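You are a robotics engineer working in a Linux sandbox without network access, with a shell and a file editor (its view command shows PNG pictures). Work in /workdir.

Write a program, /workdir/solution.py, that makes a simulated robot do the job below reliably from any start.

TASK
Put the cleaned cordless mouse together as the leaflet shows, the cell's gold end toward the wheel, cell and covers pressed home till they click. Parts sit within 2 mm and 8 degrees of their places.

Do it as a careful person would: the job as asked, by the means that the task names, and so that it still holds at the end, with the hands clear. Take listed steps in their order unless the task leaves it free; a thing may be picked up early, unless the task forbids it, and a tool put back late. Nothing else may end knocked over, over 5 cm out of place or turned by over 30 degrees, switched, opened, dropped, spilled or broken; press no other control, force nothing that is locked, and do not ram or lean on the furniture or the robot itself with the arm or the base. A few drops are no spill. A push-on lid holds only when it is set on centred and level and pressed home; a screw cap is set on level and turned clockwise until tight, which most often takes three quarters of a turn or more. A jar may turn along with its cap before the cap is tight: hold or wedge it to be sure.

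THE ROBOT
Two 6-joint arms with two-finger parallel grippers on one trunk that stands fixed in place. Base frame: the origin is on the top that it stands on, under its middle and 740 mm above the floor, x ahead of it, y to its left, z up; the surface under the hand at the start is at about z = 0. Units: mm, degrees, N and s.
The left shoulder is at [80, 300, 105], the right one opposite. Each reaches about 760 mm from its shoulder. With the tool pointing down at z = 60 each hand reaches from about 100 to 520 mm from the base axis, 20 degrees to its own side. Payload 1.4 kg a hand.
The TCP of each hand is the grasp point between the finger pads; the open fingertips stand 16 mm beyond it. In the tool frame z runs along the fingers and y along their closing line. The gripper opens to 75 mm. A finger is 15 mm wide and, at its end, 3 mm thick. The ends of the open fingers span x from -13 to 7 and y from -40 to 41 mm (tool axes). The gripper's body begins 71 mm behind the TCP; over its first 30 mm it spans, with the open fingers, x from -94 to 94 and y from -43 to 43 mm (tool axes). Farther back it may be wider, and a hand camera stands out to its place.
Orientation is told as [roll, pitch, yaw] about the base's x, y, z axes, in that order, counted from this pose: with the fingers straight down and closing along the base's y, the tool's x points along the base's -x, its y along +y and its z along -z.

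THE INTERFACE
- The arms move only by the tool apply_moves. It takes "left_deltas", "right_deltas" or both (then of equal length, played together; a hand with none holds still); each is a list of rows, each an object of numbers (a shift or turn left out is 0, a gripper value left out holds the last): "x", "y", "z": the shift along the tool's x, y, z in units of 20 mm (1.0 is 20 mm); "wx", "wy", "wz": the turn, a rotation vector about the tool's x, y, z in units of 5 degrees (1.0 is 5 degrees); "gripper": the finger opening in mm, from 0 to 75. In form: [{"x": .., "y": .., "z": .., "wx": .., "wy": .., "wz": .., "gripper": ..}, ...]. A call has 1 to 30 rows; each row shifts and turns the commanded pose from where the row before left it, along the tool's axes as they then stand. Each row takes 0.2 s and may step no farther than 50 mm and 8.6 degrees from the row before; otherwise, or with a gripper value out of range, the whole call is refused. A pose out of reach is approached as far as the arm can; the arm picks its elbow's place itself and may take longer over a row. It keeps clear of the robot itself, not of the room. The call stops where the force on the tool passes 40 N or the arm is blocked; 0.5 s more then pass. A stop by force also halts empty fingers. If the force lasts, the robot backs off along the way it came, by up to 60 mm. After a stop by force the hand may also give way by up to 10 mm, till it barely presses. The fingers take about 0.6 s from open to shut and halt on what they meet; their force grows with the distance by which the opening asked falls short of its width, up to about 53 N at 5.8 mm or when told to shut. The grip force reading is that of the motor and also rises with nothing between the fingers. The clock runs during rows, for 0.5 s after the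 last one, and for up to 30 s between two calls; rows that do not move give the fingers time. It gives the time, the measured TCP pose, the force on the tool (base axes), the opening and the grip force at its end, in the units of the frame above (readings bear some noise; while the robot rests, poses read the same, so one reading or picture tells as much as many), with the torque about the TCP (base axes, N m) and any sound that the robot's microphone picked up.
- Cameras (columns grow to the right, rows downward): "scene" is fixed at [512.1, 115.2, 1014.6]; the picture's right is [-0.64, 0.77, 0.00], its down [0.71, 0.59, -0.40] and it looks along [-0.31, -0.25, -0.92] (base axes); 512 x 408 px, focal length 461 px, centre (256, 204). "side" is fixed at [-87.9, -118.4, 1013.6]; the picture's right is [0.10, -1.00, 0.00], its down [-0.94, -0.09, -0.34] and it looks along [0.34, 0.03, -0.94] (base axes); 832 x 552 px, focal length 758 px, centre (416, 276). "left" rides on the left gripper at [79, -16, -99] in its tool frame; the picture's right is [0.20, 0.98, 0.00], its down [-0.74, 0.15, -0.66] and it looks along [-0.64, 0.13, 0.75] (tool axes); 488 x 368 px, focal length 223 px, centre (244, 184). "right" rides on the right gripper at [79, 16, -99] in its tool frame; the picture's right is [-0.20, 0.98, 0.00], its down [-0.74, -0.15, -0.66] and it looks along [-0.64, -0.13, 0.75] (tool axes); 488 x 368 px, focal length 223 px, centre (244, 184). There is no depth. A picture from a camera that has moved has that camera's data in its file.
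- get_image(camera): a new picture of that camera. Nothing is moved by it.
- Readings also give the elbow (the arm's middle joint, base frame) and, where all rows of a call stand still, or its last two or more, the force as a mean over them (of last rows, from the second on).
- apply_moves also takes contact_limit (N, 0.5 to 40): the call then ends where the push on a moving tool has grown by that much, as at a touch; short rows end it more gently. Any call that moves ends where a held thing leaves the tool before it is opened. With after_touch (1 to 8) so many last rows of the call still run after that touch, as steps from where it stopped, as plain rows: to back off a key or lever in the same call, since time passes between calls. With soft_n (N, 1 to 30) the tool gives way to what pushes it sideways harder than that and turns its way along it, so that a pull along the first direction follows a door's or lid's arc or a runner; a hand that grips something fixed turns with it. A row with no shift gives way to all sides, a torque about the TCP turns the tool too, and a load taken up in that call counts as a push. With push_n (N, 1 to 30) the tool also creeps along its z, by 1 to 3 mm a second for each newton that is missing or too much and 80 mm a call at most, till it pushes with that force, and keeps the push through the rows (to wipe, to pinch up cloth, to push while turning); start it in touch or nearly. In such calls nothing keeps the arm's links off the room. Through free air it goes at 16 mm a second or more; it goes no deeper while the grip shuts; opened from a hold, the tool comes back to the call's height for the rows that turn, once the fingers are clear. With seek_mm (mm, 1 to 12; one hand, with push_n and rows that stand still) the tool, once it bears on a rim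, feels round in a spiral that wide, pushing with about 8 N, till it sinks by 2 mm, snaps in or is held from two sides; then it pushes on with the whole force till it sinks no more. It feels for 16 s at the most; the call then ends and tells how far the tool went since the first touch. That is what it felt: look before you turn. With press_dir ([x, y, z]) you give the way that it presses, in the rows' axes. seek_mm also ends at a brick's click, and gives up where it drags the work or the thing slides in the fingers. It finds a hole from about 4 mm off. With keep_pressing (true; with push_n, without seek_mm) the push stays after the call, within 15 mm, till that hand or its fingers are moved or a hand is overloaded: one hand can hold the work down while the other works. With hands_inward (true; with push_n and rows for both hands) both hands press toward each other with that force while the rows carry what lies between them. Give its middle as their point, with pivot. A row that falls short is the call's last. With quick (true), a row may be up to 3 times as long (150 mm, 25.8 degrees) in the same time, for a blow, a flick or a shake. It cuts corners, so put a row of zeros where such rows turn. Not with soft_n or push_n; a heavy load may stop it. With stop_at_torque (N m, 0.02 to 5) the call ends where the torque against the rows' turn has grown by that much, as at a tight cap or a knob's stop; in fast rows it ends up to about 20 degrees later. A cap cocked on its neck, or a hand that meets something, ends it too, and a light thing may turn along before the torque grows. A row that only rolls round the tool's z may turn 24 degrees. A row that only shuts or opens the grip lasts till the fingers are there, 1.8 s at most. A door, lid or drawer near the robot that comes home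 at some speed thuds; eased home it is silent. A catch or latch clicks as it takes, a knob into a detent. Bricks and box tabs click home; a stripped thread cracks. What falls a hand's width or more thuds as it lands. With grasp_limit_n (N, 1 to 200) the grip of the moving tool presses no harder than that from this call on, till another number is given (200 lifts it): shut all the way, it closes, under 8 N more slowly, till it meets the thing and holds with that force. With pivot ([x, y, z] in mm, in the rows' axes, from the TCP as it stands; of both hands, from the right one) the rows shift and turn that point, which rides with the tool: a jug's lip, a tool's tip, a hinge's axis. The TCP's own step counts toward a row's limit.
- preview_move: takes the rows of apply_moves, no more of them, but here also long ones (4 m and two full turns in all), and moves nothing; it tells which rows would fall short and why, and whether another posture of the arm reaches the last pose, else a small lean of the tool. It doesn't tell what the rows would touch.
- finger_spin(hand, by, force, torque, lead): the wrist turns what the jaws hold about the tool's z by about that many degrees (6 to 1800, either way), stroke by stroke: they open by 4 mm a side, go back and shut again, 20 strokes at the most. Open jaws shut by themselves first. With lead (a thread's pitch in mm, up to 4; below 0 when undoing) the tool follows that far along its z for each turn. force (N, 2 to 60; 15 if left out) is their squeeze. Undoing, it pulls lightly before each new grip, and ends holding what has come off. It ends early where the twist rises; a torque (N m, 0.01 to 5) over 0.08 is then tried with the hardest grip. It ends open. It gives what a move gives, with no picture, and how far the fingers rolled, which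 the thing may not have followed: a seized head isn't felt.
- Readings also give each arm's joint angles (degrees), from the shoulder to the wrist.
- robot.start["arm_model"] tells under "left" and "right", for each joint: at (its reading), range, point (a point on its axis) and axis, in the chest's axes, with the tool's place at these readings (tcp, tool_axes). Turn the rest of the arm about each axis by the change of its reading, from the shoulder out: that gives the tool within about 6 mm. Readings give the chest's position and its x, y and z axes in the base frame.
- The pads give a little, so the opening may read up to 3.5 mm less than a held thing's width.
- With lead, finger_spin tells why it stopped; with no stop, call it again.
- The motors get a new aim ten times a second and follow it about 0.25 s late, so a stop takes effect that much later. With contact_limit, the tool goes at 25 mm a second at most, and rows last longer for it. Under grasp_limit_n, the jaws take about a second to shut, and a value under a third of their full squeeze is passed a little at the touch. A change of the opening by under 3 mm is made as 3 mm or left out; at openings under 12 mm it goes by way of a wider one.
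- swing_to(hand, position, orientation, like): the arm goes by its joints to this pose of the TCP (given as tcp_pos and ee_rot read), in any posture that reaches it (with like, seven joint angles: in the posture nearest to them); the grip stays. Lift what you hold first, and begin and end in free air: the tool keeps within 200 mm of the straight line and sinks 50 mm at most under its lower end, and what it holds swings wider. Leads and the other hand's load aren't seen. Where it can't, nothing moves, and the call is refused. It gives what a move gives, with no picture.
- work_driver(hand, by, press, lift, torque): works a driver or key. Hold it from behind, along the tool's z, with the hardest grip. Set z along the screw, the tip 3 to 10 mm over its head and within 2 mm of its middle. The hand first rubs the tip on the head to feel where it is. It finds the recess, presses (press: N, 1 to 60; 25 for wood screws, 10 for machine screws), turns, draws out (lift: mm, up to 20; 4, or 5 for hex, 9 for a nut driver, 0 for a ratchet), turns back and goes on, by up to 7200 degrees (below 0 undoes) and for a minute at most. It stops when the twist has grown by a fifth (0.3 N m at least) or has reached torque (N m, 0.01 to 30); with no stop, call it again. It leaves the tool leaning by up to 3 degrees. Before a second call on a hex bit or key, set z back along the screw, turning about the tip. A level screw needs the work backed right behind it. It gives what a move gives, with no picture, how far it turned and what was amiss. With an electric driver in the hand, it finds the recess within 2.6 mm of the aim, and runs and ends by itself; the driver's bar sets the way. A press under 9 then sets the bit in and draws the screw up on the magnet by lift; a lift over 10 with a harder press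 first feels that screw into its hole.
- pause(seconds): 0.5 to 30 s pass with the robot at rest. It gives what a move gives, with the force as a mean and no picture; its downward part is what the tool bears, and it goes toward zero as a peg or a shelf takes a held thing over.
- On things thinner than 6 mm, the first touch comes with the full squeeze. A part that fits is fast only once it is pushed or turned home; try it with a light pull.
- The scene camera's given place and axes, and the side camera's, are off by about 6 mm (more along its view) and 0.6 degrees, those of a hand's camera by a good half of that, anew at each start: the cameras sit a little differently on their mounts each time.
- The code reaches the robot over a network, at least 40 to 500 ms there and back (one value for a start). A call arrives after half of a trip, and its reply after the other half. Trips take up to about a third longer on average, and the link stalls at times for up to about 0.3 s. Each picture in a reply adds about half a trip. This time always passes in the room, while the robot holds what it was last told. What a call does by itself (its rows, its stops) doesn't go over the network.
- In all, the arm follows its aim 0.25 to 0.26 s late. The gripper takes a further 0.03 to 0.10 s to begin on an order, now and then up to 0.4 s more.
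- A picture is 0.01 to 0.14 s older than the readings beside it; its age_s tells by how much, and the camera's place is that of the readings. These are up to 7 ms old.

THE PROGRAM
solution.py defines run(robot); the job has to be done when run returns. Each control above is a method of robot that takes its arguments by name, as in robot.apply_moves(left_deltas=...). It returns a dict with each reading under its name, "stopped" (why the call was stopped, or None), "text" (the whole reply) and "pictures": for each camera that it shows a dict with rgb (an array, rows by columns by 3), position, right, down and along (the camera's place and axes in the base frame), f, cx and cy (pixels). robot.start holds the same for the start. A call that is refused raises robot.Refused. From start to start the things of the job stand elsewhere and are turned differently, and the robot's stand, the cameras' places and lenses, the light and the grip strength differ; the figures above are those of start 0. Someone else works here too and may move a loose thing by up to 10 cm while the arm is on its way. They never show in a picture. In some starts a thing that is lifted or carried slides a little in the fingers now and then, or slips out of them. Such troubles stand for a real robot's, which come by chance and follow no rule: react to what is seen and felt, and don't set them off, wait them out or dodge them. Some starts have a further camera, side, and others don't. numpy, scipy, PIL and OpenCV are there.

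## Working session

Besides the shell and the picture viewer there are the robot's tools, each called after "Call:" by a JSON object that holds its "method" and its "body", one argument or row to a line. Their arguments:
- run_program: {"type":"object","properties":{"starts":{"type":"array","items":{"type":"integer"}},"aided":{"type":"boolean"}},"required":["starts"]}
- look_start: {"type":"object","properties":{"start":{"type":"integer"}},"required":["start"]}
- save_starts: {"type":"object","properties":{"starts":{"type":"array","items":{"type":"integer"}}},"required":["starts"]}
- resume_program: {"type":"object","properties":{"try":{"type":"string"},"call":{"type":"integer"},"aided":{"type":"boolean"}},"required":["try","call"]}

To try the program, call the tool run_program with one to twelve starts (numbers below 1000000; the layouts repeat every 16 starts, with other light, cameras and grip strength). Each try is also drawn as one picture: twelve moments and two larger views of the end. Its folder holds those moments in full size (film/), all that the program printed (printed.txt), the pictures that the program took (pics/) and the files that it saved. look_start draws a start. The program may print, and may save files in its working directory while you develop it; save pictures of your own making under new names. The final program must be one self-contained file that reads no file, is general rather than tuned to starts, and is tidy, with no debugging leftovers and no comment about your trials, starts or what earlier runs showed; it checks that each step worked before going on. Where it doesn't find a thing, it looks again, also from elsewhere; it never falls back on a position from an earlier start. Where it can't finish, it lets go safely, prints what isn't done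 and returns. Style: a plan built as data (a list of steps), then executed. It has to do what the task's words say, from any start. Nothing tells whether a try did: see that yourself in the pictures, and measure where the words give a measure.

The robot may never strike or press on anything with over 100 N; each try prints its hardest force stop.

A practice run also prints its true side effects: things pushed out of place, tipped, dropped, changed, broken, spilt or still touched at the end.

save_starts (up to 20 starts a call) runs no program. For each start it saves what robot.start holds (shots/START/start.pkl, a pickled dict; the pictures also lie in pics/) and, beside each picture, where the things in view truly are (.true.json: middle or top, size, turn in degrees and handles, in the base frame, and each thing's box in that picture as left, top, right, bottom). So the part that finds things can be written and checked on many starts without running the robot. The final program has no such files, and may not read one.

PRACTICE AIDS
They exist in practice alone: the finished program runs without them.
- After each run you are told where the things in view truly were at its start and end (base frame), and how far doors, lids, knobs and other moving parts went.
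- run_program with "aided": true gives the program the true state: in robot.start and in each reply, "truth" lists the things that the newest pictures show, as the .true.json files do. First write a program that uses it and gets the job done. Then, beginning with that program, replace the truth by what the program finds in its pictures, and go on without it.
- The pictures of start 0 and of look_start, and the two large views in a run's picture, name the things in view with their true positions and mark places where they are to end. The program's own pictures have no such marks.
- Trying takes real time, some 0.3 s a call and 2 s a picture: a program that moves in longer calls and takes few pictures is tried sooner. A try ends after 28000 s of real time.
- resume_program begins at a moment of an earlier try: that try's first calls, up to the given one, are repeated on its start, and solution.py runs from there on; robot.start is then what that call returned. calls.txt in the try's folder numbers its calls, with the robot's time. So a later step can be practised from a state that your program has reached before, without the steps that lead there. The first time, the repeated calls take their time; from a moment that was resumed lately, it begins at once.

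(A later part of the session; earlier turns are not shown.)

Call:
{"method": "run_program", "body": {
  "starts": [3],
  "aided": true
}}

```text
start 3: the program ran to its end; ended at 636 s after 375 calls; force stops 0; side effects: none; picture: runs/012_start3/film.png
truly, at the start (base frame, mm): mouse bottom shell middle [278.0, 72.0, 10.0], turned -178.0 degrees; mouse board middle [208.0, -94.0, 8.0], turned 15.0 degrees; mouse wheel middle [166.0, 41.0, 12.0], turned 65.0 degrees; penlight cell middle [383.0, 21.0, 7.0], turned -104.0 degrees; button cover middle [357.0, -104.0, 14.0], turned -161.0 degrees; palm cover middle [285.0, -233.0, 15.0], turned 48.0 degrees; wheel holder middle [318.0, 205.0, 5.0], turned -90.0 degrees; cell rest middle [268.0, 280.0, 3.0], turned -90.0 degrees; leaflet middle [596.0, 17.0, 133.0], turned -96.0 degrees; scorched cell middle [279.0, 685.0, 13.0], turned -90.0 degrees; spare cell rest middle [278.0, 685.0, 3.0], turned -90.0 degrees
truly, at the end (base frame, mm): mouse bottom shell middle [167.0, 55.0, 10.0], turned 131.0 degrees; mouse board middle [151.0, 40.0, 13.0], turned 133.0 degrees; mouse wheel middle [148.0, 38.0, 19.0], turned -50.0 degrees; penlight cell middle [183.0, 69.0, 13.0], turned 130.0 degrees; button cover middle [147.0, 37.0, 20.0], turned 130.0 degrees; palm cover middle [218.0, 32.0, 19.0], turned 119.0 degrees; scorched cell middle [279.0, 685.0, 13.0], turned -90.0 degrees; spare cell rest middle [278.0, 685.0, 3.0], turned -90.0 degrees; cell rest middle [268.0, 280.0, 3.0], turned -90.0 degrees; wheel holder middle [318.0, 205.0, 5.0], turned -90.0 degrees; pack cover middle [278.0, 900.0, 20.0], turned -90.0 degrees; battery pack shell middle [278.0, 900.0, 16.0],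 turned -90.0 degrees
```

```bash
cd /workdir/runs; cat $(ls -d */ | tail -1)notes.txt | cut -c1-170
```

```text
5 survey bottom shell 0.85 <274.1 78.5 -2.2 yaw -178.7 tilt 0.1>
5 survey board 0.74 <205.0 -87.3 -0.1 yaw 13.3 tilt 0.2>
5 survey wheel 0.72 <162.7 46.9 12.0 yaw 63.4 tilt 0.0>
5 survey cell 0.77 <379.4 28.5 7.1 yaw -105.1 tilt 0.0>
5 survey button cover 0.84 <352.7 -96.4 -0.9 yaw -161.6 tilt 0.6>
5 survey palm cover 0.86 <280.9 -225.6 0.2 yaw 48.5 tilt 0.1>
5 set out 120.00 ((23 [190.0 -20.0] 90) (31 [210.0 -20.0] 90) (35 [210.0 0.0] 90))
8 take bottom shell left -1 0
9 spot bottom shell 0.82 <276.4 67.7 1.6 yaw 179.5 tilt 1.1>
9 near [5.2 -8.3 -28.9 0.4 -0.6 -1.5]
11 track bottom shell 0.77 0.87 [-0.3 -0.4 -0.2 -0.0 -0.1 0.1]
11 near [0.5 1.6 -1.3 0.1 -0.2 -0.1]
11 near [0.5 1.6 -23.2 0.1 -0.2 -0.1]
13 track bottom shell 0.68 0.84 [0.7 -0.9 0.1 0.1 0.2 0.1]
13 near [1.6 0.4 0.6 0.2 -0.0 0.1]
14 gripped 52.80
28 take board right -1 0
29 spot board 0.76 <195.1 -87.9 3.2 yaw 7.8 tilt 2.1>
29 near [-5.0 -2.5 -38.5 -0.6 -1.2 -5.4]
31 track board 0.63 0.88 [-0.8 -0.2 0.8 1.4 1.4 0.3]
31 near [2.9 -2.4 0.7 0.1 -0.4 0.2]
31 near [2.9 -2.4 -11.0 0.1 -0.4 0.2]
33 track board 0.63 0.80 [-0.3 0.0 0.9 0.1 0.2 -0.1]
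33 near [3.1 -2.1 -0.3 -0.1 -0.1 0.2]
35 track board 0.60 0.78 [0.3 0.1 0.2 0.1 -0.1 -0.1]
35 near [1.4 -0.7 -0.1 -0.1 -0.1 0.4]
36 gripped 15.20
40 spot bottom shell 0.79 <183.2 -15.6 5.4 yaw 84.9 tilt 4.6>
41 watch (0.57 0.72) (0.91 0.75) [-0.2 -0.1 -0.1 0.3 0.0 -0.1] [-0.5 -0.5 0.4 2.3 1.7 -0.2]
41 station (0 2 22) [-6.9 5.5 -17.5 4.5 1.6 -5.0]
45 watch (0.55 0.68) (0.86 0.72) [-0.3 0.0 -0.8 0.4 -0.7 -0.1] [-0.1 -0.2 0.4 0.3 0.7 0.2]
45 station (0 2 22) [-0.8 -0.4 -0.9 1.1 0.1 -0.6]
45 station (0 0.50 10) [-0.2 0.2 -13.0 1.1 0.1 -0.6]
53 watch (0.56 0.67) (0.80 0.67) [0.2 -0.6 0.0 0.1 -0.3 0.5] [-0.0 0.0 0.0 0.5 0.2 0.1]
53 station (0 0.50 10) [0.8 -0.3 0.3 0.6 -0.4 1.0]
61 watch (0.55 0.68) (0.86 0.69) [-0.3 0.1 -0.3 -0.0 -0.1 -0.2] [0.0 0.0 0.1 0.9 -0.1 -0.1]
61 station (0 0.50 10) [-0.3 0.0 -0.2 0.6 -1.1 1.4]
63 watch (0.55 0.68) (0.81 0.72) [-0.1 0.1 -0.5 -0.0 -0.0 0.6] [0.0 -0.0 0.1 0.5 -0.4 -0.1]
63 down [-0.3 -0.2 0.8 0.4 0.1 -0.8] 
66 check [-0.4 -0.5 1.5 0.4 0.8 -0.4] 0.84 0.74
69 take wheel right 1 0
70 spot wheel 0.82 <165.6 49.3 19.5 yaw 57.8 tilt 0.3>
70 near [2.4 2.8 -35.1 0.0 0.1 -5.8]
72 track wheel 0.72 0.75 [0.2 -0.2 0.4 0.0 0.2 0.4]
72 near [1.5 -2.1 -0.9 -0.2 0.0 0.1]
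72 near [1.5 -2.1 -13.6 -0.2 0.0 0.1]
75 track wheel 0.66 0.80 [-0.2 0.4 0.6 -0.0 -0.3 0.1]
75 near [0.0 -0.8 1.0 -0.4 -0.0 0.1]
76 gripped 7.20
81 spot mouse 0.76 <181.5 -15.5 4.5 yaw 85.3 tilt 5.1>
82 watch (0.62 0.73) (0.84 0.20) [0.0 -0.1 0.0 0.0 0.1 -0.0] [-0.1 1.7 -0.6 -0.0 0.1 0.1]
82 station (0 0 20) [0.1 -4.4 -18.7 3.0 3.7 -0.1]
85 watch (0.66 0.69) (0.80 0.42) [-0.6 -2.4 0.3 0.3 -0.1 -0.2] [-0.1 1.1 0.1 0.0 0.1 -0.1]
85 station (0 0 20) [1.5 -1.0 -0.3 0.1 0.6 -0.7]
87 watch (0.66 0.70) (0.82 0.41) [-0.2 -0.6 0.3 -0.1 -0.0 -0.2] [-0.0 0.2 0.3 0.0 0.3 -0.1]
87 station (0 0 20) [0.4 -0.4 -0.7 0.0 0.8 -0.2]
87 station (0 0 7) [-0.5 0.4 -13.6 0.0 0.8 -0.2]
90 watch (0.53 0.68) (0.77 0.36) [0.4 0.3 -0.1 -0.1 -0.1 0.3] [-0.1 0.2 0.3 0.0 0.1 0.5]
90 station (0 0 7) [-0.9 0.1 0.2 0.2 0.2 -0.3]
92 watch (0.53 0.65) (0.79 0.38) [0.0 1.0 -0.2 0.2 -0.0 -0.0] [0.0 0.1 0.0 -0.0 0.3 0.4]
92 station (0 0 7) [-1.0 0.5 0.1 -0.1 0.2 -0.3]
94 watch (0.53 0.68) (0.78 0.33) [0.0 0.3 0.1 -0.1 0.0 0.1] [0.0 -0.1 0.0 -0.0 0.1 0.1]
94 station (0 0 7) [-0.3 0.3 0.2 -0.3 0.0 -0.3]
96 watch (0.52 0.66) (0.77 0.29) [-0.7 -0.7 -0.4 -0.1 -0.1 -0.1] [0.0 0.1 -0.0 -0.0 0.1 0.0]
96 down [0.6 -0.6 -2.2 0.3 -0.3 0.4] 
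99 check [0.5 -1.2 0.7 -0.0 0.6 0.7] 0.83 0.23
101 take cell right 1 0
102 spot cell 0.76 <380.8 18.5 9.1 yaw -111.2 tilt 1.2>
102 near [0.3 -9.0 -37.4 -0.3 0.4 -6.2]
104 track cell 0.68 0.47 [-0.0 0.7 1.6 -0.9 0.0 0.5]
104 near [1.0 -2.7 -0.3 -0.3 0.0 0.4]
104 near [1.0 -2.7 -17.1 -0.3 0.0 0.4]
106 track cell 0.61 0.35 [0.4 0.6 0.7 0.1 0.0 0.2]
106 near [0.0 -0.1 0.0 -0.1 0.0 0.4]
107 gripped 13.30
112 spot mouse 0.82 <188.7 -0.4 11.2 yaw 84.7 tilt 5.5>
113 watch (0.72 0.80) (0.85 0.70) [0.0 -0.1 -0.0 -0.0 -0.1 -0.0] [0.4 1.0 0.6 -4.7 -0.0 -0.3]
113 station (0 0 17) [7.6 12.6 -19.0 4.9 7.4 0.2]
117 watch (0.79 0.75) (0.91 0.85) [-1.2 -0.6 0.9 0.4 0.9 -0.2] [0.2 0.2 0.3 0.1 0.0 0.7]
117 station (0 0 17) [1.2 -0.7 1.0 -0.5 0.4 -0.4]
123 watch (0.80 0.78) (0.90 0.87) [0.4 0.0 0.1 0.0 -0.2 0.1] [0.0 0.1 0.1 0.0 0.0 0.1]
123 station (0 0 17) [-0.0 0.4 1.4 -0.1 0.8 -0.4]
123 station (0 0 7) [-0.6 1.1 -8.5 -0.1 0.8 -0.4]
125 watch (0.77 0.76) (0.89 0.71) [-0.5 -0.8 -0.7 0.2 0.3 -0.3] [-0.0 1.1 1.6 1.3 0.0 -0.8]
125 station (0 0 7) [2.1 -0.2 -3.3 -0.3 -1.1 0.5]
133 watch (0.76 0.76) (0.89 0.72) [-0.0 -0.9 -0.5 -0.2 0.0 0.1] [0.0 0.3 0.4 0.4 0.0 -0.1]
133 station (0 0 7) [2.4 -0.7 -2.1 -0.4 -1.5 -0.1]
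141 watch (0.75 0.78) (0.89 0.74) [-0.6 -2.0 0.3 -0.3 0.1 -0.4] [0.0 -0.1 -0.1 -0.1 0.0 0.1]
141 station (0 0 7) [2.4 -0.8 -1.7 -0.1 -1.0 -0.0]
149 watch (0.72 0.77) (0.87 0.73) [-0.8 -2.3 0.0 0.0 -0.2 -0.7] [-0.0 -0.1 -0.1 -0.1 0.0 -0.0]
149 station (0 0 7) [2.4 -0.9 -1.3 0.8 -0.2 0.1]
157 watch (0.71 0.75) (0.86 0.71) [-0.8 -2.1 -0.2 -0.1 -0.2 0.2] [-0.0 0.1 0.1 0.1 -0.0 -0.1]
157 station (0 0 7) [2.4 -1.0 -1.0 1.4 0.3 0.2]
162 watch (0.73 0.74) (0.88 0.76) [-0.9 -2.2 1.1 -0.1 0.2 0.3] [-0.0 -0.1 -0.2 0.0 0.0 0.1]
162 station (0 0 7) [2.3 -0.8 0.1 0.7 -0.9 0.3]
170 watch (0.73 0.63) (0.84 0.77) [-0.4 -4.5 0.6 -0.4 -0.4 0.9] [-0.0 -0.1 -0.1 -0.2 -0.0 -0.1]
172 watch (0.77 0.76) (0.84 0.71) [0.3 -0.5 -1.6 0.4 0.8 0.0] [0.1 -0.0 0.0 -0.2 0.0 0.3]
172 down [0.5 2.1 4.8 0.4 -1.3 0.2] 
175 watch (0.76 0.74) (0.82 0.72) [0.0 1.6 1.1 -0.0 0.2 0.3] [-0.0 -0.1 0.7 0.1 -0.0 -0.2]
175 leant 6 -1.70 [0.4 2.0 4.4 0.7 -1.3 0.0] 
178 watch (0.76 0.79) (0.82 0.70) [0.3 -0.1 -0.3 -0.0 -0.0 0.0] [0.1 0.2 0.5 0.8 -0.0 0.2]
178 leant 15 -3.50 [0.5 2.1 4.5 1.4 -1.2 0.3] 
181 watch (0.74 0.75) (0.83 0.75) [-0.7 -0.9 -0.3 0.1 -0.1 -0.0] [-0.0 -0.0 0.5 -0.5 -0.0 -0.2]
181 leant 28 -8.70 [0.5 2.1 4.7 0.6 -0.8 0.1] 
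184 check [-0.4 -0.4 -0.3 1.4 0.4 -1.0] 0.88 0.80
187 take button cover right 1 0
188 spot button cover 0.66 <267.5 -101.9 0.3 yaw -151.8 tilt 4.6>
190 take button cover right 1 0
191 spot button cover 0.60 <263.9 -108.5 -0.6 yaw -151.3 tilt 4.8>
191 near [-6.3 -11.4 -28.7 -1.5 0.6 0.6]
194 track button cover 0.55 0.73 [0.9 -0.9 3.5 -0.4 -0.0 0.0]
194 near [0.4 -4.3 -1.3 -0.3 0.7 0.0]
196 track button cover 0.56 0.72 [0.7 -0.3 1.3 0.3 -0.0 -0.2]
196 near [1.9 -1.4 1.4 0.9 -0.1 -0.1]
196 near [1.9 -1.4 -26.9 0.9 -0.1 -0.1]
198 track button cover 0.52 0.69 [0.5 -0.1 0.1 -0.6 0.0 0.2]
198 near [0.3 -1.1 1.0 -0.1 0.3 0.2]
199 gripped 53.60
204 spot mouse 0.73 <199.0 -8.6 9.9 yaw 85.3 tilt 4.3>
205 watch (0.68 0.79) (0.79 0.65) [-0.1 -0.0 -0.0 -0.1 0.0 0.1] [-0.0 0.4 0.3 -3.4 -0.4 -0.1]
205 station (0 0 28) [-0.6 -5.4 -5.4 4.0 5.2 0.3]
210 watch (0.65 0.66) (0.46 0.66) [-0.6 -1.3 0.7 0.3 -0.1 0.0] [0.0 -0.3 -0.3 -0.5 -0.2 0.2]
210 station (0 0 28) [0.8 -1.5 2.1 0.1 1.1 -0.3]
212 watch (0.65 0.65) (0.43 0.67) [-0.7 -1.6 -0.6 0.3 0.7 -0.3] [0.0 -0.1 -0.0 -0.4 -0.0 -0.0]
212 station (0 0 28) [2.4 -0.4 0.2 -0.7 0.7 0.1]
216 watch (0.67 0.69) (0.55 0.67) [0.7 -0.3 0.1 0.6 -0.1 0.1] [-0.0 -0.0 -0.0 -0.0 0.1 -0.0]
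216 station (0 0 28) [1.0 0.5 0.6 -0.0 1.0 -0.2]
216 station (0 0.30 11) [-0.2 1.6 -16.3 -0.0 1.0 -0.2]
219 watch (0.65 0.62) (0.58 0.60) [-1.1 -0.1 -0.4 0.0 0.1 -0.2] [-0.1 0.4 0.4 1.1 0.7 -0.5]
219 station (0 0.30 11) [0.6 -0.4 -1.0 0.8 -1.2 -0.2]
221 watch (0.67 0.64) (0.59 0.66) [1.5 0.6 0.4 -0.3 -0.2 0.0] [0.1 0.3 1.0 1.6 -0.2 0.2]
221 down [-1.7 -0.7 4.2 1.1 -0.1 0.4] 
224 watch (0.65 0.58) (0.42 0.58) [-1.5 -1.4 -0.5 0.5 0.3 0.4] [0.1 0.5 0.6 1.2 0.1 -0.3]
224 leant 6 -6.00 [-1.4 0.4 -0.1 1.4 0.3 -0.2] 
227 watch (0.70 0.63) (0.59 0.59) [-0.7 -0.5 0.1 -0.1 -0.3 1.0] [-0.1 -0.1 -0.2 -0.3 0.2 -0.1]
227 leant 15 -2.20 [-0.2 0.3 -0.5 1.1 0.7 -1.3] 
230 watch (0.72 0.67) (0.57 0.65) [0.1 -0.2 -0.3 -0.1 -0.0 0.2] [0.1 -0.1 0.1 -0.2 -0.4 0.3]
230 leant 28 -7.00 [-0.1 0.2 -0.5 0.7 0.4 -1.1] 
233 check [0.4 1.8 -0.0 0.4 -0.6 -1.5] 0.62 0.76
235 take palm cover right 1 0
236 spot palm cover 0.87 <287.1 -226.5 0.9 yaw 41.2 tilt 3.8>
236 near [7.6 1.8 -24.4 0.9 0.4 -7.2]
238 track palm cover 0.82 0.93 [-0.7 -0.8 0.2 -1.2 0.6 -0.7]
238 near [0.0 -1.6 0.2 -0.3 0.1 -0.8]
238 near [0.0 -1.6 -27.9 -0.3 0.1 -0.8]
241 track palm cover 0.77 0.82 [1.1 0.0 1.1 -0.5 -0.4 0.4]
241 near [-0.4 -0.3 1.2 0.1 -0.0 0.5]
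242 gripped 52.80
246 spot mouse 0.56 <192.7 15.0 3.2 yaw 101.9 tilt 2.0>
247 watch (0.39 0.66) (0.41 0.17) [0.0 0.7 1.7 -0.2 -0.3 -0.6] [-0.3 1.3 -1.3 -2.8 -1.2 0.6]
247 station (0 -3 32) [-13.2 40.3 -9.6 2.7 4.6 13.7]
256 watch (0.43 0.54) (0.12 0.30) [3.6 2.4 -1.1 -0.3 0.3 -0.8] [0.3 1.5 -0.1 -2.3 -0.1 0.6]
256 station (0 -3 32) [-4.6 33.3 -4.3 6.9 2.9 -2.7]
265 watch (0.49 0.42) (0.04 0.25) [1.7 0.6 -0.0 -0.1 0.2 -0.3] [0.2 -0.4 0.6 0.1 0.3 0.7]
265 station (0 -3 32) [7.3 18.6 -2.9 4.9 -2.3 -1.2]
274 watch (0.48 0.43) (0.05 0.22) [1.6 -0.2 -0.1 -0.0 0.2 -0.7] [-0.1 -0.1 0.2 -0.3 -0.0 -0.1]
274 station (0 -3 32) [8.0 14.1 -2.6 2.8 -1.2 -0.7]
283 watch (0.49 0.47) (0.03 0.18) [0.5 0.4 0.0 -0.0 0.0 -0.2] [0.1 -0.3 -0.5 -0.1 -0.3 0.1]
283 station (0 -3 32) [2.0 4.0 0.0 0.8 -0.3 -0.3]
291 watch (0.49 0.48) (0.02 0.18) [0.7 0.1 0.1 -0.0 0.1 -0.6] [0.1 -0.1 -0.2 0.0 -0.2 0.1]
291 station (0 -3 32) [1.1 1.7 0.8 0.1 -0.0 -0.7]
297 watch (0.49 0.50) (0.04 0.16) [1.0 1.1 -0.1 -0.1 0.1 0.1] [0.0 -0.0 0.0 -0.1 0.1 -0.0]
297 station (0 -3 32) [-0.8 1.2 -0.0 0.0 0.1 0.7]
299 watch (0.49 0.50) (0.02 0.16) [0.4 1.0 -0.1 -0.1 0.1 -0.1] [-0.0 -0.0 -0.1 -0.0 -0.0 0.1]
299 station (0 -1.20 8) [-2.6 0.7 -23.4 -0.3 -0.2 0.0]
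308 watch (0.63 0.54) (0.01 0.19) [1.3 -0.4 -0.2 0.0 0.2 -0.4] [0.1 -0.6 0.9 -0.5 0.3 -0.4]
308 station (0 -1.20 8) [2.8 6.7 -2.4 3.1 -0.5 -1.0]
317 watch (0.64 0.55) (0.02 0.28) [1.6 -0.0 -0.2 -0.0 0.3 -0.7] [-0.0 -1.1 0.1 -1.4 -0.2 -0.1]
317 station (0 -1.20 8) [1.7 7.1 -2.0 0.4 -0.1 -0.6]
326 watch (0.65 0.55) (0.01 0.22) [0.0 -0.1 -0.1 -0.0 0.0 -0.2] [0.1 -0.8 -1.1 -0.9 -0.0 0.1]
326 station (0 -1.20 8) [2.6 4.6 -0.8 1.0 -0.8 -0.1]
334 watch (0.65 0.55) (0.01 0.29) [0.8 0.3 -0.2 -0.1 0.1 -0.4] [-0.0 -0.5 -0.4 1.0 -0.3 -0.5]
334 station (0 -1.20 8) [1.9 2.7 -0.2 0.2 -2.0 -0.2]
342 watch (0.67 0.55) (0.03 0.24) [1.1 0.4 0.0 -0.0 0.1 -0.3] [-0.1 -1.4 0.5 -1.1 -0.1 -0.2]
342 station (0 -1.20 8) [0.1 2.7 -0.7 -0.3 -1.0 -0.2]
350 watch (0.67 0.52) (0.04 0.25) [1.1 0.8 -0.1 -0.1 0.1 -0.1] [0.1 -1.1 -0.1 4.3 -0.3 -0.4]
350 station (0 -1.20 8) [-0.6 -3.3 -0.6 -1.5 -5.8 0.7]
358 watch (0.70 0.54) (0.02 0.39) [0.5 0.6 -0.1 -0.1 0.1 -0.3] [0.5 -2.1 -0.5 -2.4 -0.1 0.6]
360 watch (0.69 0.53) (0.02 0.40) [0.8 0.5 -0.4 -0.1 0.1 -0.2] [0.1 -0.4 -0.3 -0.3 -0.8 0.3]
360 down [3.3 -4.4 8.3 -0.3 -2.6 -0.4] 
363 watch (0.69 0.53) (0.02 0.41) [0.8 0.5 -0.2 -0.1 0.1 -0.4] [0.3 -0.4 0.2 -1.3 -0.7 0.3]
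363 leant 6 -2.50 [2.6 -5.4 8.4 -1.5 -3.4 0.5] 
366 watch (0.69 0.53) (0.02 0.38) [0.7 1.0 -0.0 -0.1 0.1 -0.2] [0.1 -0.8 1.1 -1.8 -0.1 0.1]
366 leant 15 -5.20 [2.2 -7.4 7.8 -3.1 -3.6 1.6] 
369 watch (0.68 0.54) (0.02 0.37) [1.4 0.5 -0.2 -0.1 0.1 -0.6] [-0.1 -1.0 1.6 0.6 -0.2 -0.5]
369 leant 28 -12.00 [1.5 -9.3 6.5 -2.4 -4.1 3.2] 
372 check [-1.4 -1.3 1.0 1.0 -0.7 0.6] 0.04 0.14
375 cpu 86.28
```

```bash
cd /workdir; ls; ls dev runs; wc -l dev/p*.py; cat dev/build.sh
```

```text
dev
pics
runs
shots
solution.py
start0
w
dev:
board3.pkl
build.sh
button3.pkl
button4.pkl
cell3.pkl
cell4.pkl
dv.py
e1.py
e2.py
e3.py
e4.py
e5.py
e6.py
eng.py
finger.pkl
fit_all.py
fit_b.py
fit_f.py
fit_g.py
fit_shell.py
fs2.py
guard1.pkl
lib0.py
mont.py
mont2.py
p1_geometry.py
p2_models.py
p3_vision.py
p4_arm.py
p5_job.py
p9_dev.py
palm3.pkl
palm4.pkl
s.txt
shell.pkl
shell2.pkl
shell3.pkl
t1.py
t_cal.py
t_scene.py
wheel3.pkl

runs:
002_start4
003_start4
004_start4
005_start4
007_start58
008_start20
009_start4
010_start4
011_start2
012_start3
   85 dev/p1_geometry.py
  190 dev/p2_models.py
  272 dev/p3_vision.py
  227 dev/p4_arm.py
  344 dev/p5_job.py
   36 dev/p9_dev.py
 1154 total
#!/bin/bash
cd /workdir/dev; cat p1_geometry.py p2_models.py p3_vision.py p4_arm.py p5_job.py p9_dev.py > ../solution.py; python3 -m py_compile ../solution.py && rm -rf ../__pycache__; wc -l ../solution.py; date
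```

```bash
cd /workdir/dev; cat p1_geometry.py p2_models.py
```

```text
"""Puts a cordless mouse together: board, wheel, cell, button cover and palm cover into the shell.

The scene camera tells roughly where the parts lie. A hand's camera then fits a model of each part
to its picture, and the arm is corrected until the part in the fingers is over its seat. Lengths
are in mm, angles in degrees, forces in N.
"""
import itertools
from dataclasses import dataclass, replace

import cv2
import numpy as np
from scipy.spatial import ConvexHull, cKDTree
from scipy.spatial.transform import Rotation


class Trouble(Exception):
    """A step went wrong in a way that another attempt may put right."""


# ---------------------------------------------------------------- poses (4 x 4 matrices)

def pose(rotation=np.eye(3), position=(0, 0, 0)):
    matrix = np.eye(4)
    matrix[:3, :3], matrix[:3, 3] = rotation, position
    return matrix


def turn(x=0, y=0, z=0):
    """The pose that is turned by this rotation vector."""
    return pose(cv2.Rodrigues(np.radians(np.array([x, y, z], float)))[0])


def shift(x=0, y=0, z=0):
    return pose(position=(x, y, z))


def flat(x, y, z, yaw):
    return shift(x, y, z) @ turn(z=yaw)


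def inverse(matrix):
    return pose(matrix[:3, :3].T, -matrix[:3, :3].T @ matrix[:3, 3])


def apply(matrix, points):
    return np.asarray(points, float) @ matrix[:3, :3].T + matrix[:3, 3]


def twist(step):
    return shift(*step[:3]) @ turn(*step[3:])


def untwist(matrix):
    return np.r_[matrix[:3, 3], Rotation.from_matrix(matrix[:3, :3]).as_rotvec(degrees=True)]


def gap(start, end):
    """Shift and rotation vector from one pose to another, along the base's axes."""
    return np.r_[end[:3, 3] - start[:3, 3], untwist(end @ inverse(start))[3:]]


def yaw_of(matrix):
    return np.degrees(np.arctan2(matrix[1, 0] - matrix[0, 1], matrix[0, 0] + matrix[1, 1]))


def tilt_of(matrix):
    return np.degrees(np.arccos(np.clip(matrix[2, 2], -1, 1)))


def wrap(angle):
    return (angle + 180) % 360 - 180


def length(vectors):
    return np.linalg.norm(vectors, axis=-1)


def unit(vectors):
    return vectors / np.maximum(length(vectors), 1e-9)[..., None]


def lattice(*axes):
    return np.stack(np.meshgrid(*axes), -1).astype(float)


# ---------------------------------------------------------------- shapes

TABLE, SHELL, BLACK, FINGER, WHITE, CIRCUIT, GOLD, BLUE, RED, STEEL, GREY, BRIGHT = range(12)


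class Model:
    """A solid made of convex pieces, each given as (corners, stuff)."""

    def __init__(self, pieces):
        self.pieces = pieces
        points, planes, edges, owners = [], [], [], []
        for number, (corners, _) in enumerate(pieces):
            hull = ConvexHull(corners)
            faces, face = np.unique(hull.equations.round(4), axis=0, return_inverse=True)
            face = face.ravel() + len(planes)
            for i, (triangle, beside) in enumerate(zip(hull.simplices + len(points), hull.neighbors)):
                edges += [(triangle[k - 1], triangle[k - 2], face[i], face[j])
                          for k, j in enumerate(beside) if j > i and face[i] != face[j]]
            owners += [number] * len(faces)
            points += list(hull.points)
            planes += list(faces)
        self.points, self.planes, self.edges, self.owners = map(np.array, (points, planes, edges, owners))
        self.stuffs = np.array([stuff for _, stuff in pieces])
        self.sharp = (self.planes[self.edges[:, 2], :3] * self.planes[self.edges[:, 3], :3]).sum(1) < 0.85

    def heights(self, eye):
        """How far the eye stands in front of each face."""
        return self.planes[:, :3] @ eye + self.planes[:, 3]

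    def cast(self, eye, rays):
        """For each ray, one over the depth at which it meets the solid (0: never) and the stuff there."""
        heights = self.heights(eye)
        heights[abs(heights) < 1e-6] = -1e-6
        scaled = (-self.planes[:, :3] / heights[:, None]).astype(np.float32)
        entry, leave = np.zeros((2, len(self.pieces), len(rays)), np.float32)
        for bound, faces, extreme in ((entry, heights > 0, np.minimum), (leave, heights < 0, np.maximum)):
            pieces, first = np.unique(self.owners[faces], return_index=True)
            bound[pieces] = extreme.reduceat(rays.astype(np.float32) @ scaled[faces].T, first, axis=1).T
        nearness = np.where(entry > np.maximum(leave, 0), entry, 0)
        return nearness.max(0), self.stuffs[nearness.argmax(0)]


def box(xs, ys, zs):
    return list(itertools.product(xs, ys, zs))


def lathe(axis, profile, at=(0, 0, 0), sides=24):
    """A round solid about the x, y or z axis, from pairs of radius and place along that axis."""
    angles = np.linspace(0, 2 * np.pi, sides, endpoint=False)
    ring = np.c_[np.cos(angles), np.sin(angles)]
    return np.vstack([np.insert(radius * ring, axis, along, axis=1) for radius, along in profile]) + at


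def outline(inset, z, count=49):
    """The mouse's oval outline; the first half of its points goes round the front."""
    angles = np.linspace(0, 2 * np.pi, count)
    ring = np.c_[np.cos(angles), np.sin(angles)]
    ring /= (abs(ring) ** 2.6).sum(1, keepdims=True) ** (1 / 2.6)
    return np.c_[ring * (27 - inset, 54 - inset), np.full(count, z)]


def wall(corners, sections, stuff):
    rings = [outline(inset, z) for inset, z in corners]
    return [(np.vstack([ring[k:k + 2] for ring in rings]), stuff) for k in range(sections)]


def mirrored(pieces):
    return pieces + [(np.multiply(corners, (-1, 1, 1)), stuff) for corners, stuff in pieces]


def moved(pieces, place):
    return [(apply(place, corners), stuff) for corners, stuff in pieces]


def shell_pieces():
    return [(np.vstack([outline(1, 0), outline(0, 1.5), outline(0, 5)]), SHELL),
            *wall([(2.5, 4.9), (4.5, 9.9), (4.65, 9.9), (4.65, 4.9)], 48, SHELL),
            *mirrored([(lathe(2, [(1.5, 1), (1.5, 9.5), (0.5, 12.2)], (10, 12, 0), 12), SHELL),
                       (box((7.55, 10), (-5, -1), (5, 15.3)), SHELL),
                       (box((7.55, 10), (-40, -36), (5, 15.3)), SHELL)]),
            (box((-4.5, 4.5), (6, 7), (5, 18.9)), GOLD),
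            (box((-4.5, 4.5), (-48.3, -47.5), (5, 18.9)), STEEL),
            (box((11.9, 18.1), (-8.8, -7.4), (5, 5.1)), WHITE),
            (box((14.3, 15.7), (-11.2, -5), (5, 5.1)), WHITE),
            (box((12, 17.8), (-31.8, -29), (5, 5.1)), WHITE)]


def board_pieces():
    horns = [(box((4.6, 7.9), (inner, outer), (11.9, 13.7)) + box((6, 7.9), (flare, outer), (16,)), WHITE)
             for inner, flare, outer in ((2.05, 0, -1.5), (5.95, 8, 9.5))]
    return [(box((-15, 15), (-15, 15), (0, 1.45)), CIRCUIT),
            (box((-4, 4), (-14, -9.2), (1.45, 3.6)), BLACK),
            *mirrored([(lathe(2, [(4.3, 1.45), (4.3, 1.5)], (10, -10, 0)), WHITE),
                       (lathe(2, [(2.15, 1.45), (2.15, 1.55)], (10, -10, 0)), CIRCUIT),
                       (box((4.6, 7.9), (-1.5, 9.5), (1.45, 11.9)), WHITE), *horns,
                       (box((9.35, 14.5), (1, 13), (1.45, 7.2)), BLACK),
                       (box((10.8, 13.2), (8.8, 10.4), (7.2, 7.9)), RED)])]


def wheel_pieces():
    return [(lathe(0, [(10.8, -3.5), (12, -2), (12, 2), (10.8, 3.5)], sides=36), BLACK),
            (lathe(0, [(8.5, -3.6), (8.5, 3.6)]), WHITE),
            (lathe(0, [(1.5, -8.5), (1.5, 8.5)], sides=16), WHITE)]


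def cell_pieces():
    return [(lathe(1, [(6.95, -25), (6.95, 9.3)], sides=32), BLUE),
            (lathe(1, [(6.95, 9.3), (6.95, 24)], sides=32), GOLD),
            (lathe(1, [(2.4, 24), (2.4, 25.6)], sides=16), STEEL),
            (lathe(1, [(5.15, -25.1), (5.15, -25)]), STEEL)]


def button_cover_pieces():
    def half_width(y):
        return 27 * (1 - (y / 54) ** 2.6) ** (1 / 2.6)

    def roof(x, y):
        ridge = (12.8 + 2.2 * y / 54) * (1 - y / 54)
        return x, y, 16.6 + ridge * max(1 - (abs(x) / half_width(y)) ** 2.44, 0) ** 0.48

    rows = 54 * np.sin(np.linspace(0, 1.44, 13))
    button = [roof(5.3 + (half_width(y) - 5.3) * part, y)
              for y in rows for part in (0, 0.3, 0.55, 0.72, 0.85, 0.94, 0.985, 1)]
    strips = [([roof(x, y) for x in (-5.3, 5.3) for y in ends] + box((-5.3, 5.3), ends, (16.6,)), GREY)
              for ends in ((0, 13), (39.5, 53.6))]
    pieces = (wall([(0, 0), (2, 0), (0, 16.6), (2, 16.6)], 24, BLACK) + strips
              + mirrored([(button + box((5.3,), rows, (16.6,)), BLACK)]))
    return moved(pieces, shift(y=-26.9))


def palm_cover_pieces():
    rim = outline(0, 0)[:25]
    lengthwise = (rim[:, 1] / 54) ** 2
    dome = [np.c_[rim[:, :2] * size, 17 + 12.1 * ((1 - lengthwise) * (1 - size ** 2.74) ** 0.55
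                                                  + lengthwise * (1 - size ** 3.3) ** 0.58)]
            for size in (1, 0.985, 0.95, 0.89, 0.8, 0.68, 0.52, 0.3, 0)]
    pieces = wall([(0, 0), (2, 0), (0, 17), (2, 17)], 24, RED) + [(np.vstack(dome), RED)]
    return moved(pieces, flat(0, 26.9, 0, 180))


def finger_model(opening, last=-56):
    """Both fingers in the tool's frame, from their tips back to the given z."""
    sections = [box((-3.5, 5.7), (0.1, 2.3), (14.9,)), box((-5.8, 6.7), (0.1, 2.8), (13.4,)),
                box((-17.5, 6.7), (0.1, 5.1), (0.2,)), box((-29, 6.7), (0.9, 7.4), (-12.7,)),
                box((-17.6 + 0.9 * last, 6.7), (0.1 - 0.06 * last, 2.1 - 0.42 * last), (last,))]
    finger = moved([(sum(sections[:4], []), FINGER), (sum(sections[3:], []), FINGER)], shift(y=opening / 2))
    return Model(finger + [(corners * (1, -1, 1), stuff) for corners, stuff in finger])


FINGERTIPS = np.array([1.0, 0.0, 15.0])  # the middle of the fingers' end in the tool's frame
LEAFLET = Model([(box((0, 193), (-210, 210), (0,)) + box((135,), (-210, 210), (265,)), WHITE)])


@dataclass(eq=False)
class Part:
    """A part of the mouse. Its y axis points to the mouse's nose; the fingers close along its x."""
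    name: str
    model: Model
    rest: float             # height of its origin over the table
    seat: tuple             # place of its origin in the shell
    grip: tuple             # where the fingertips go
    width: float            # between the fingers
    squeeze: float
    way_in: tuple = ()      # stations on the way down to the seat: offset from it and allowed error
    spin: int = None        # the axis about which it looks the same
    press: tuple = None     # where the fingertips press it home, and how far apart they stand

    def __post_init__(self):
        self.top = self.model.points[:, 2].max()
        self.radius = np.sqrt(ConvexHull(self.model.points[:, :2]).volume / np.pi)

    def spread(self, *values):
        """Uncertainties of its pose, less the turn that cannot be seen."""
        return np.where(np.arange(-3, 3) == (np.nan if self.spin is None else self.spin), 0.01, values)


BOTTOM = Part('bottom shell', Model(shell_pieces()), 0, (0, 0, 0), (0, -4, 3), 54, 20)
BOARD = Part('board', Model(board_pieces()), 0, (0, 22, 5), (0, 4, 10.3), 15.8, 18,
             (((0, 2, 22), 1.2), ((0, 0.5, 10), 0.6)))
WHEEL = Part('wheel', Model(wheel_pieces()), 12, (0, 26, 18.5), (0, 0, 5.3), 7, 18,
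             (((0, 0, 20), 0.8), ((0, 0, 7), 0.7)), spin=0)
CELL = Part('cell', Model(cell_pieces()), 7, (0, -21, 12.2), (0, 0, -3.8), 14, 30,
            (((0, 0, 17), 0.6), ((0, 0, 7), 0.8)), spin=1, press=((0, 0, 6.5), 0))
BUTTON_COVER = Part('button cover', Model(button_cover_pieces()), 0, (0, 27, 5), (0, -15, 7), 54, 25,
                    (((0, 0, 28), 1.5), ((0, 0.3, 11), 0.7)), press=((0, -6, 22), 24))
PALM_COVER = Part('palm cover', Model(palm_cover_pieces()), 0, (0, -27, 5), (0, 15, 7), 54, 25,
                  (((0, -3, 32), 1.2), ((0, -1.2, 8), 0.7)), press=((0, 5, 28), 12))
PARTS = (BOTTOM, BOARD, WHEEL, CELL, BUTTON_COVER, PALM_COVER)
```

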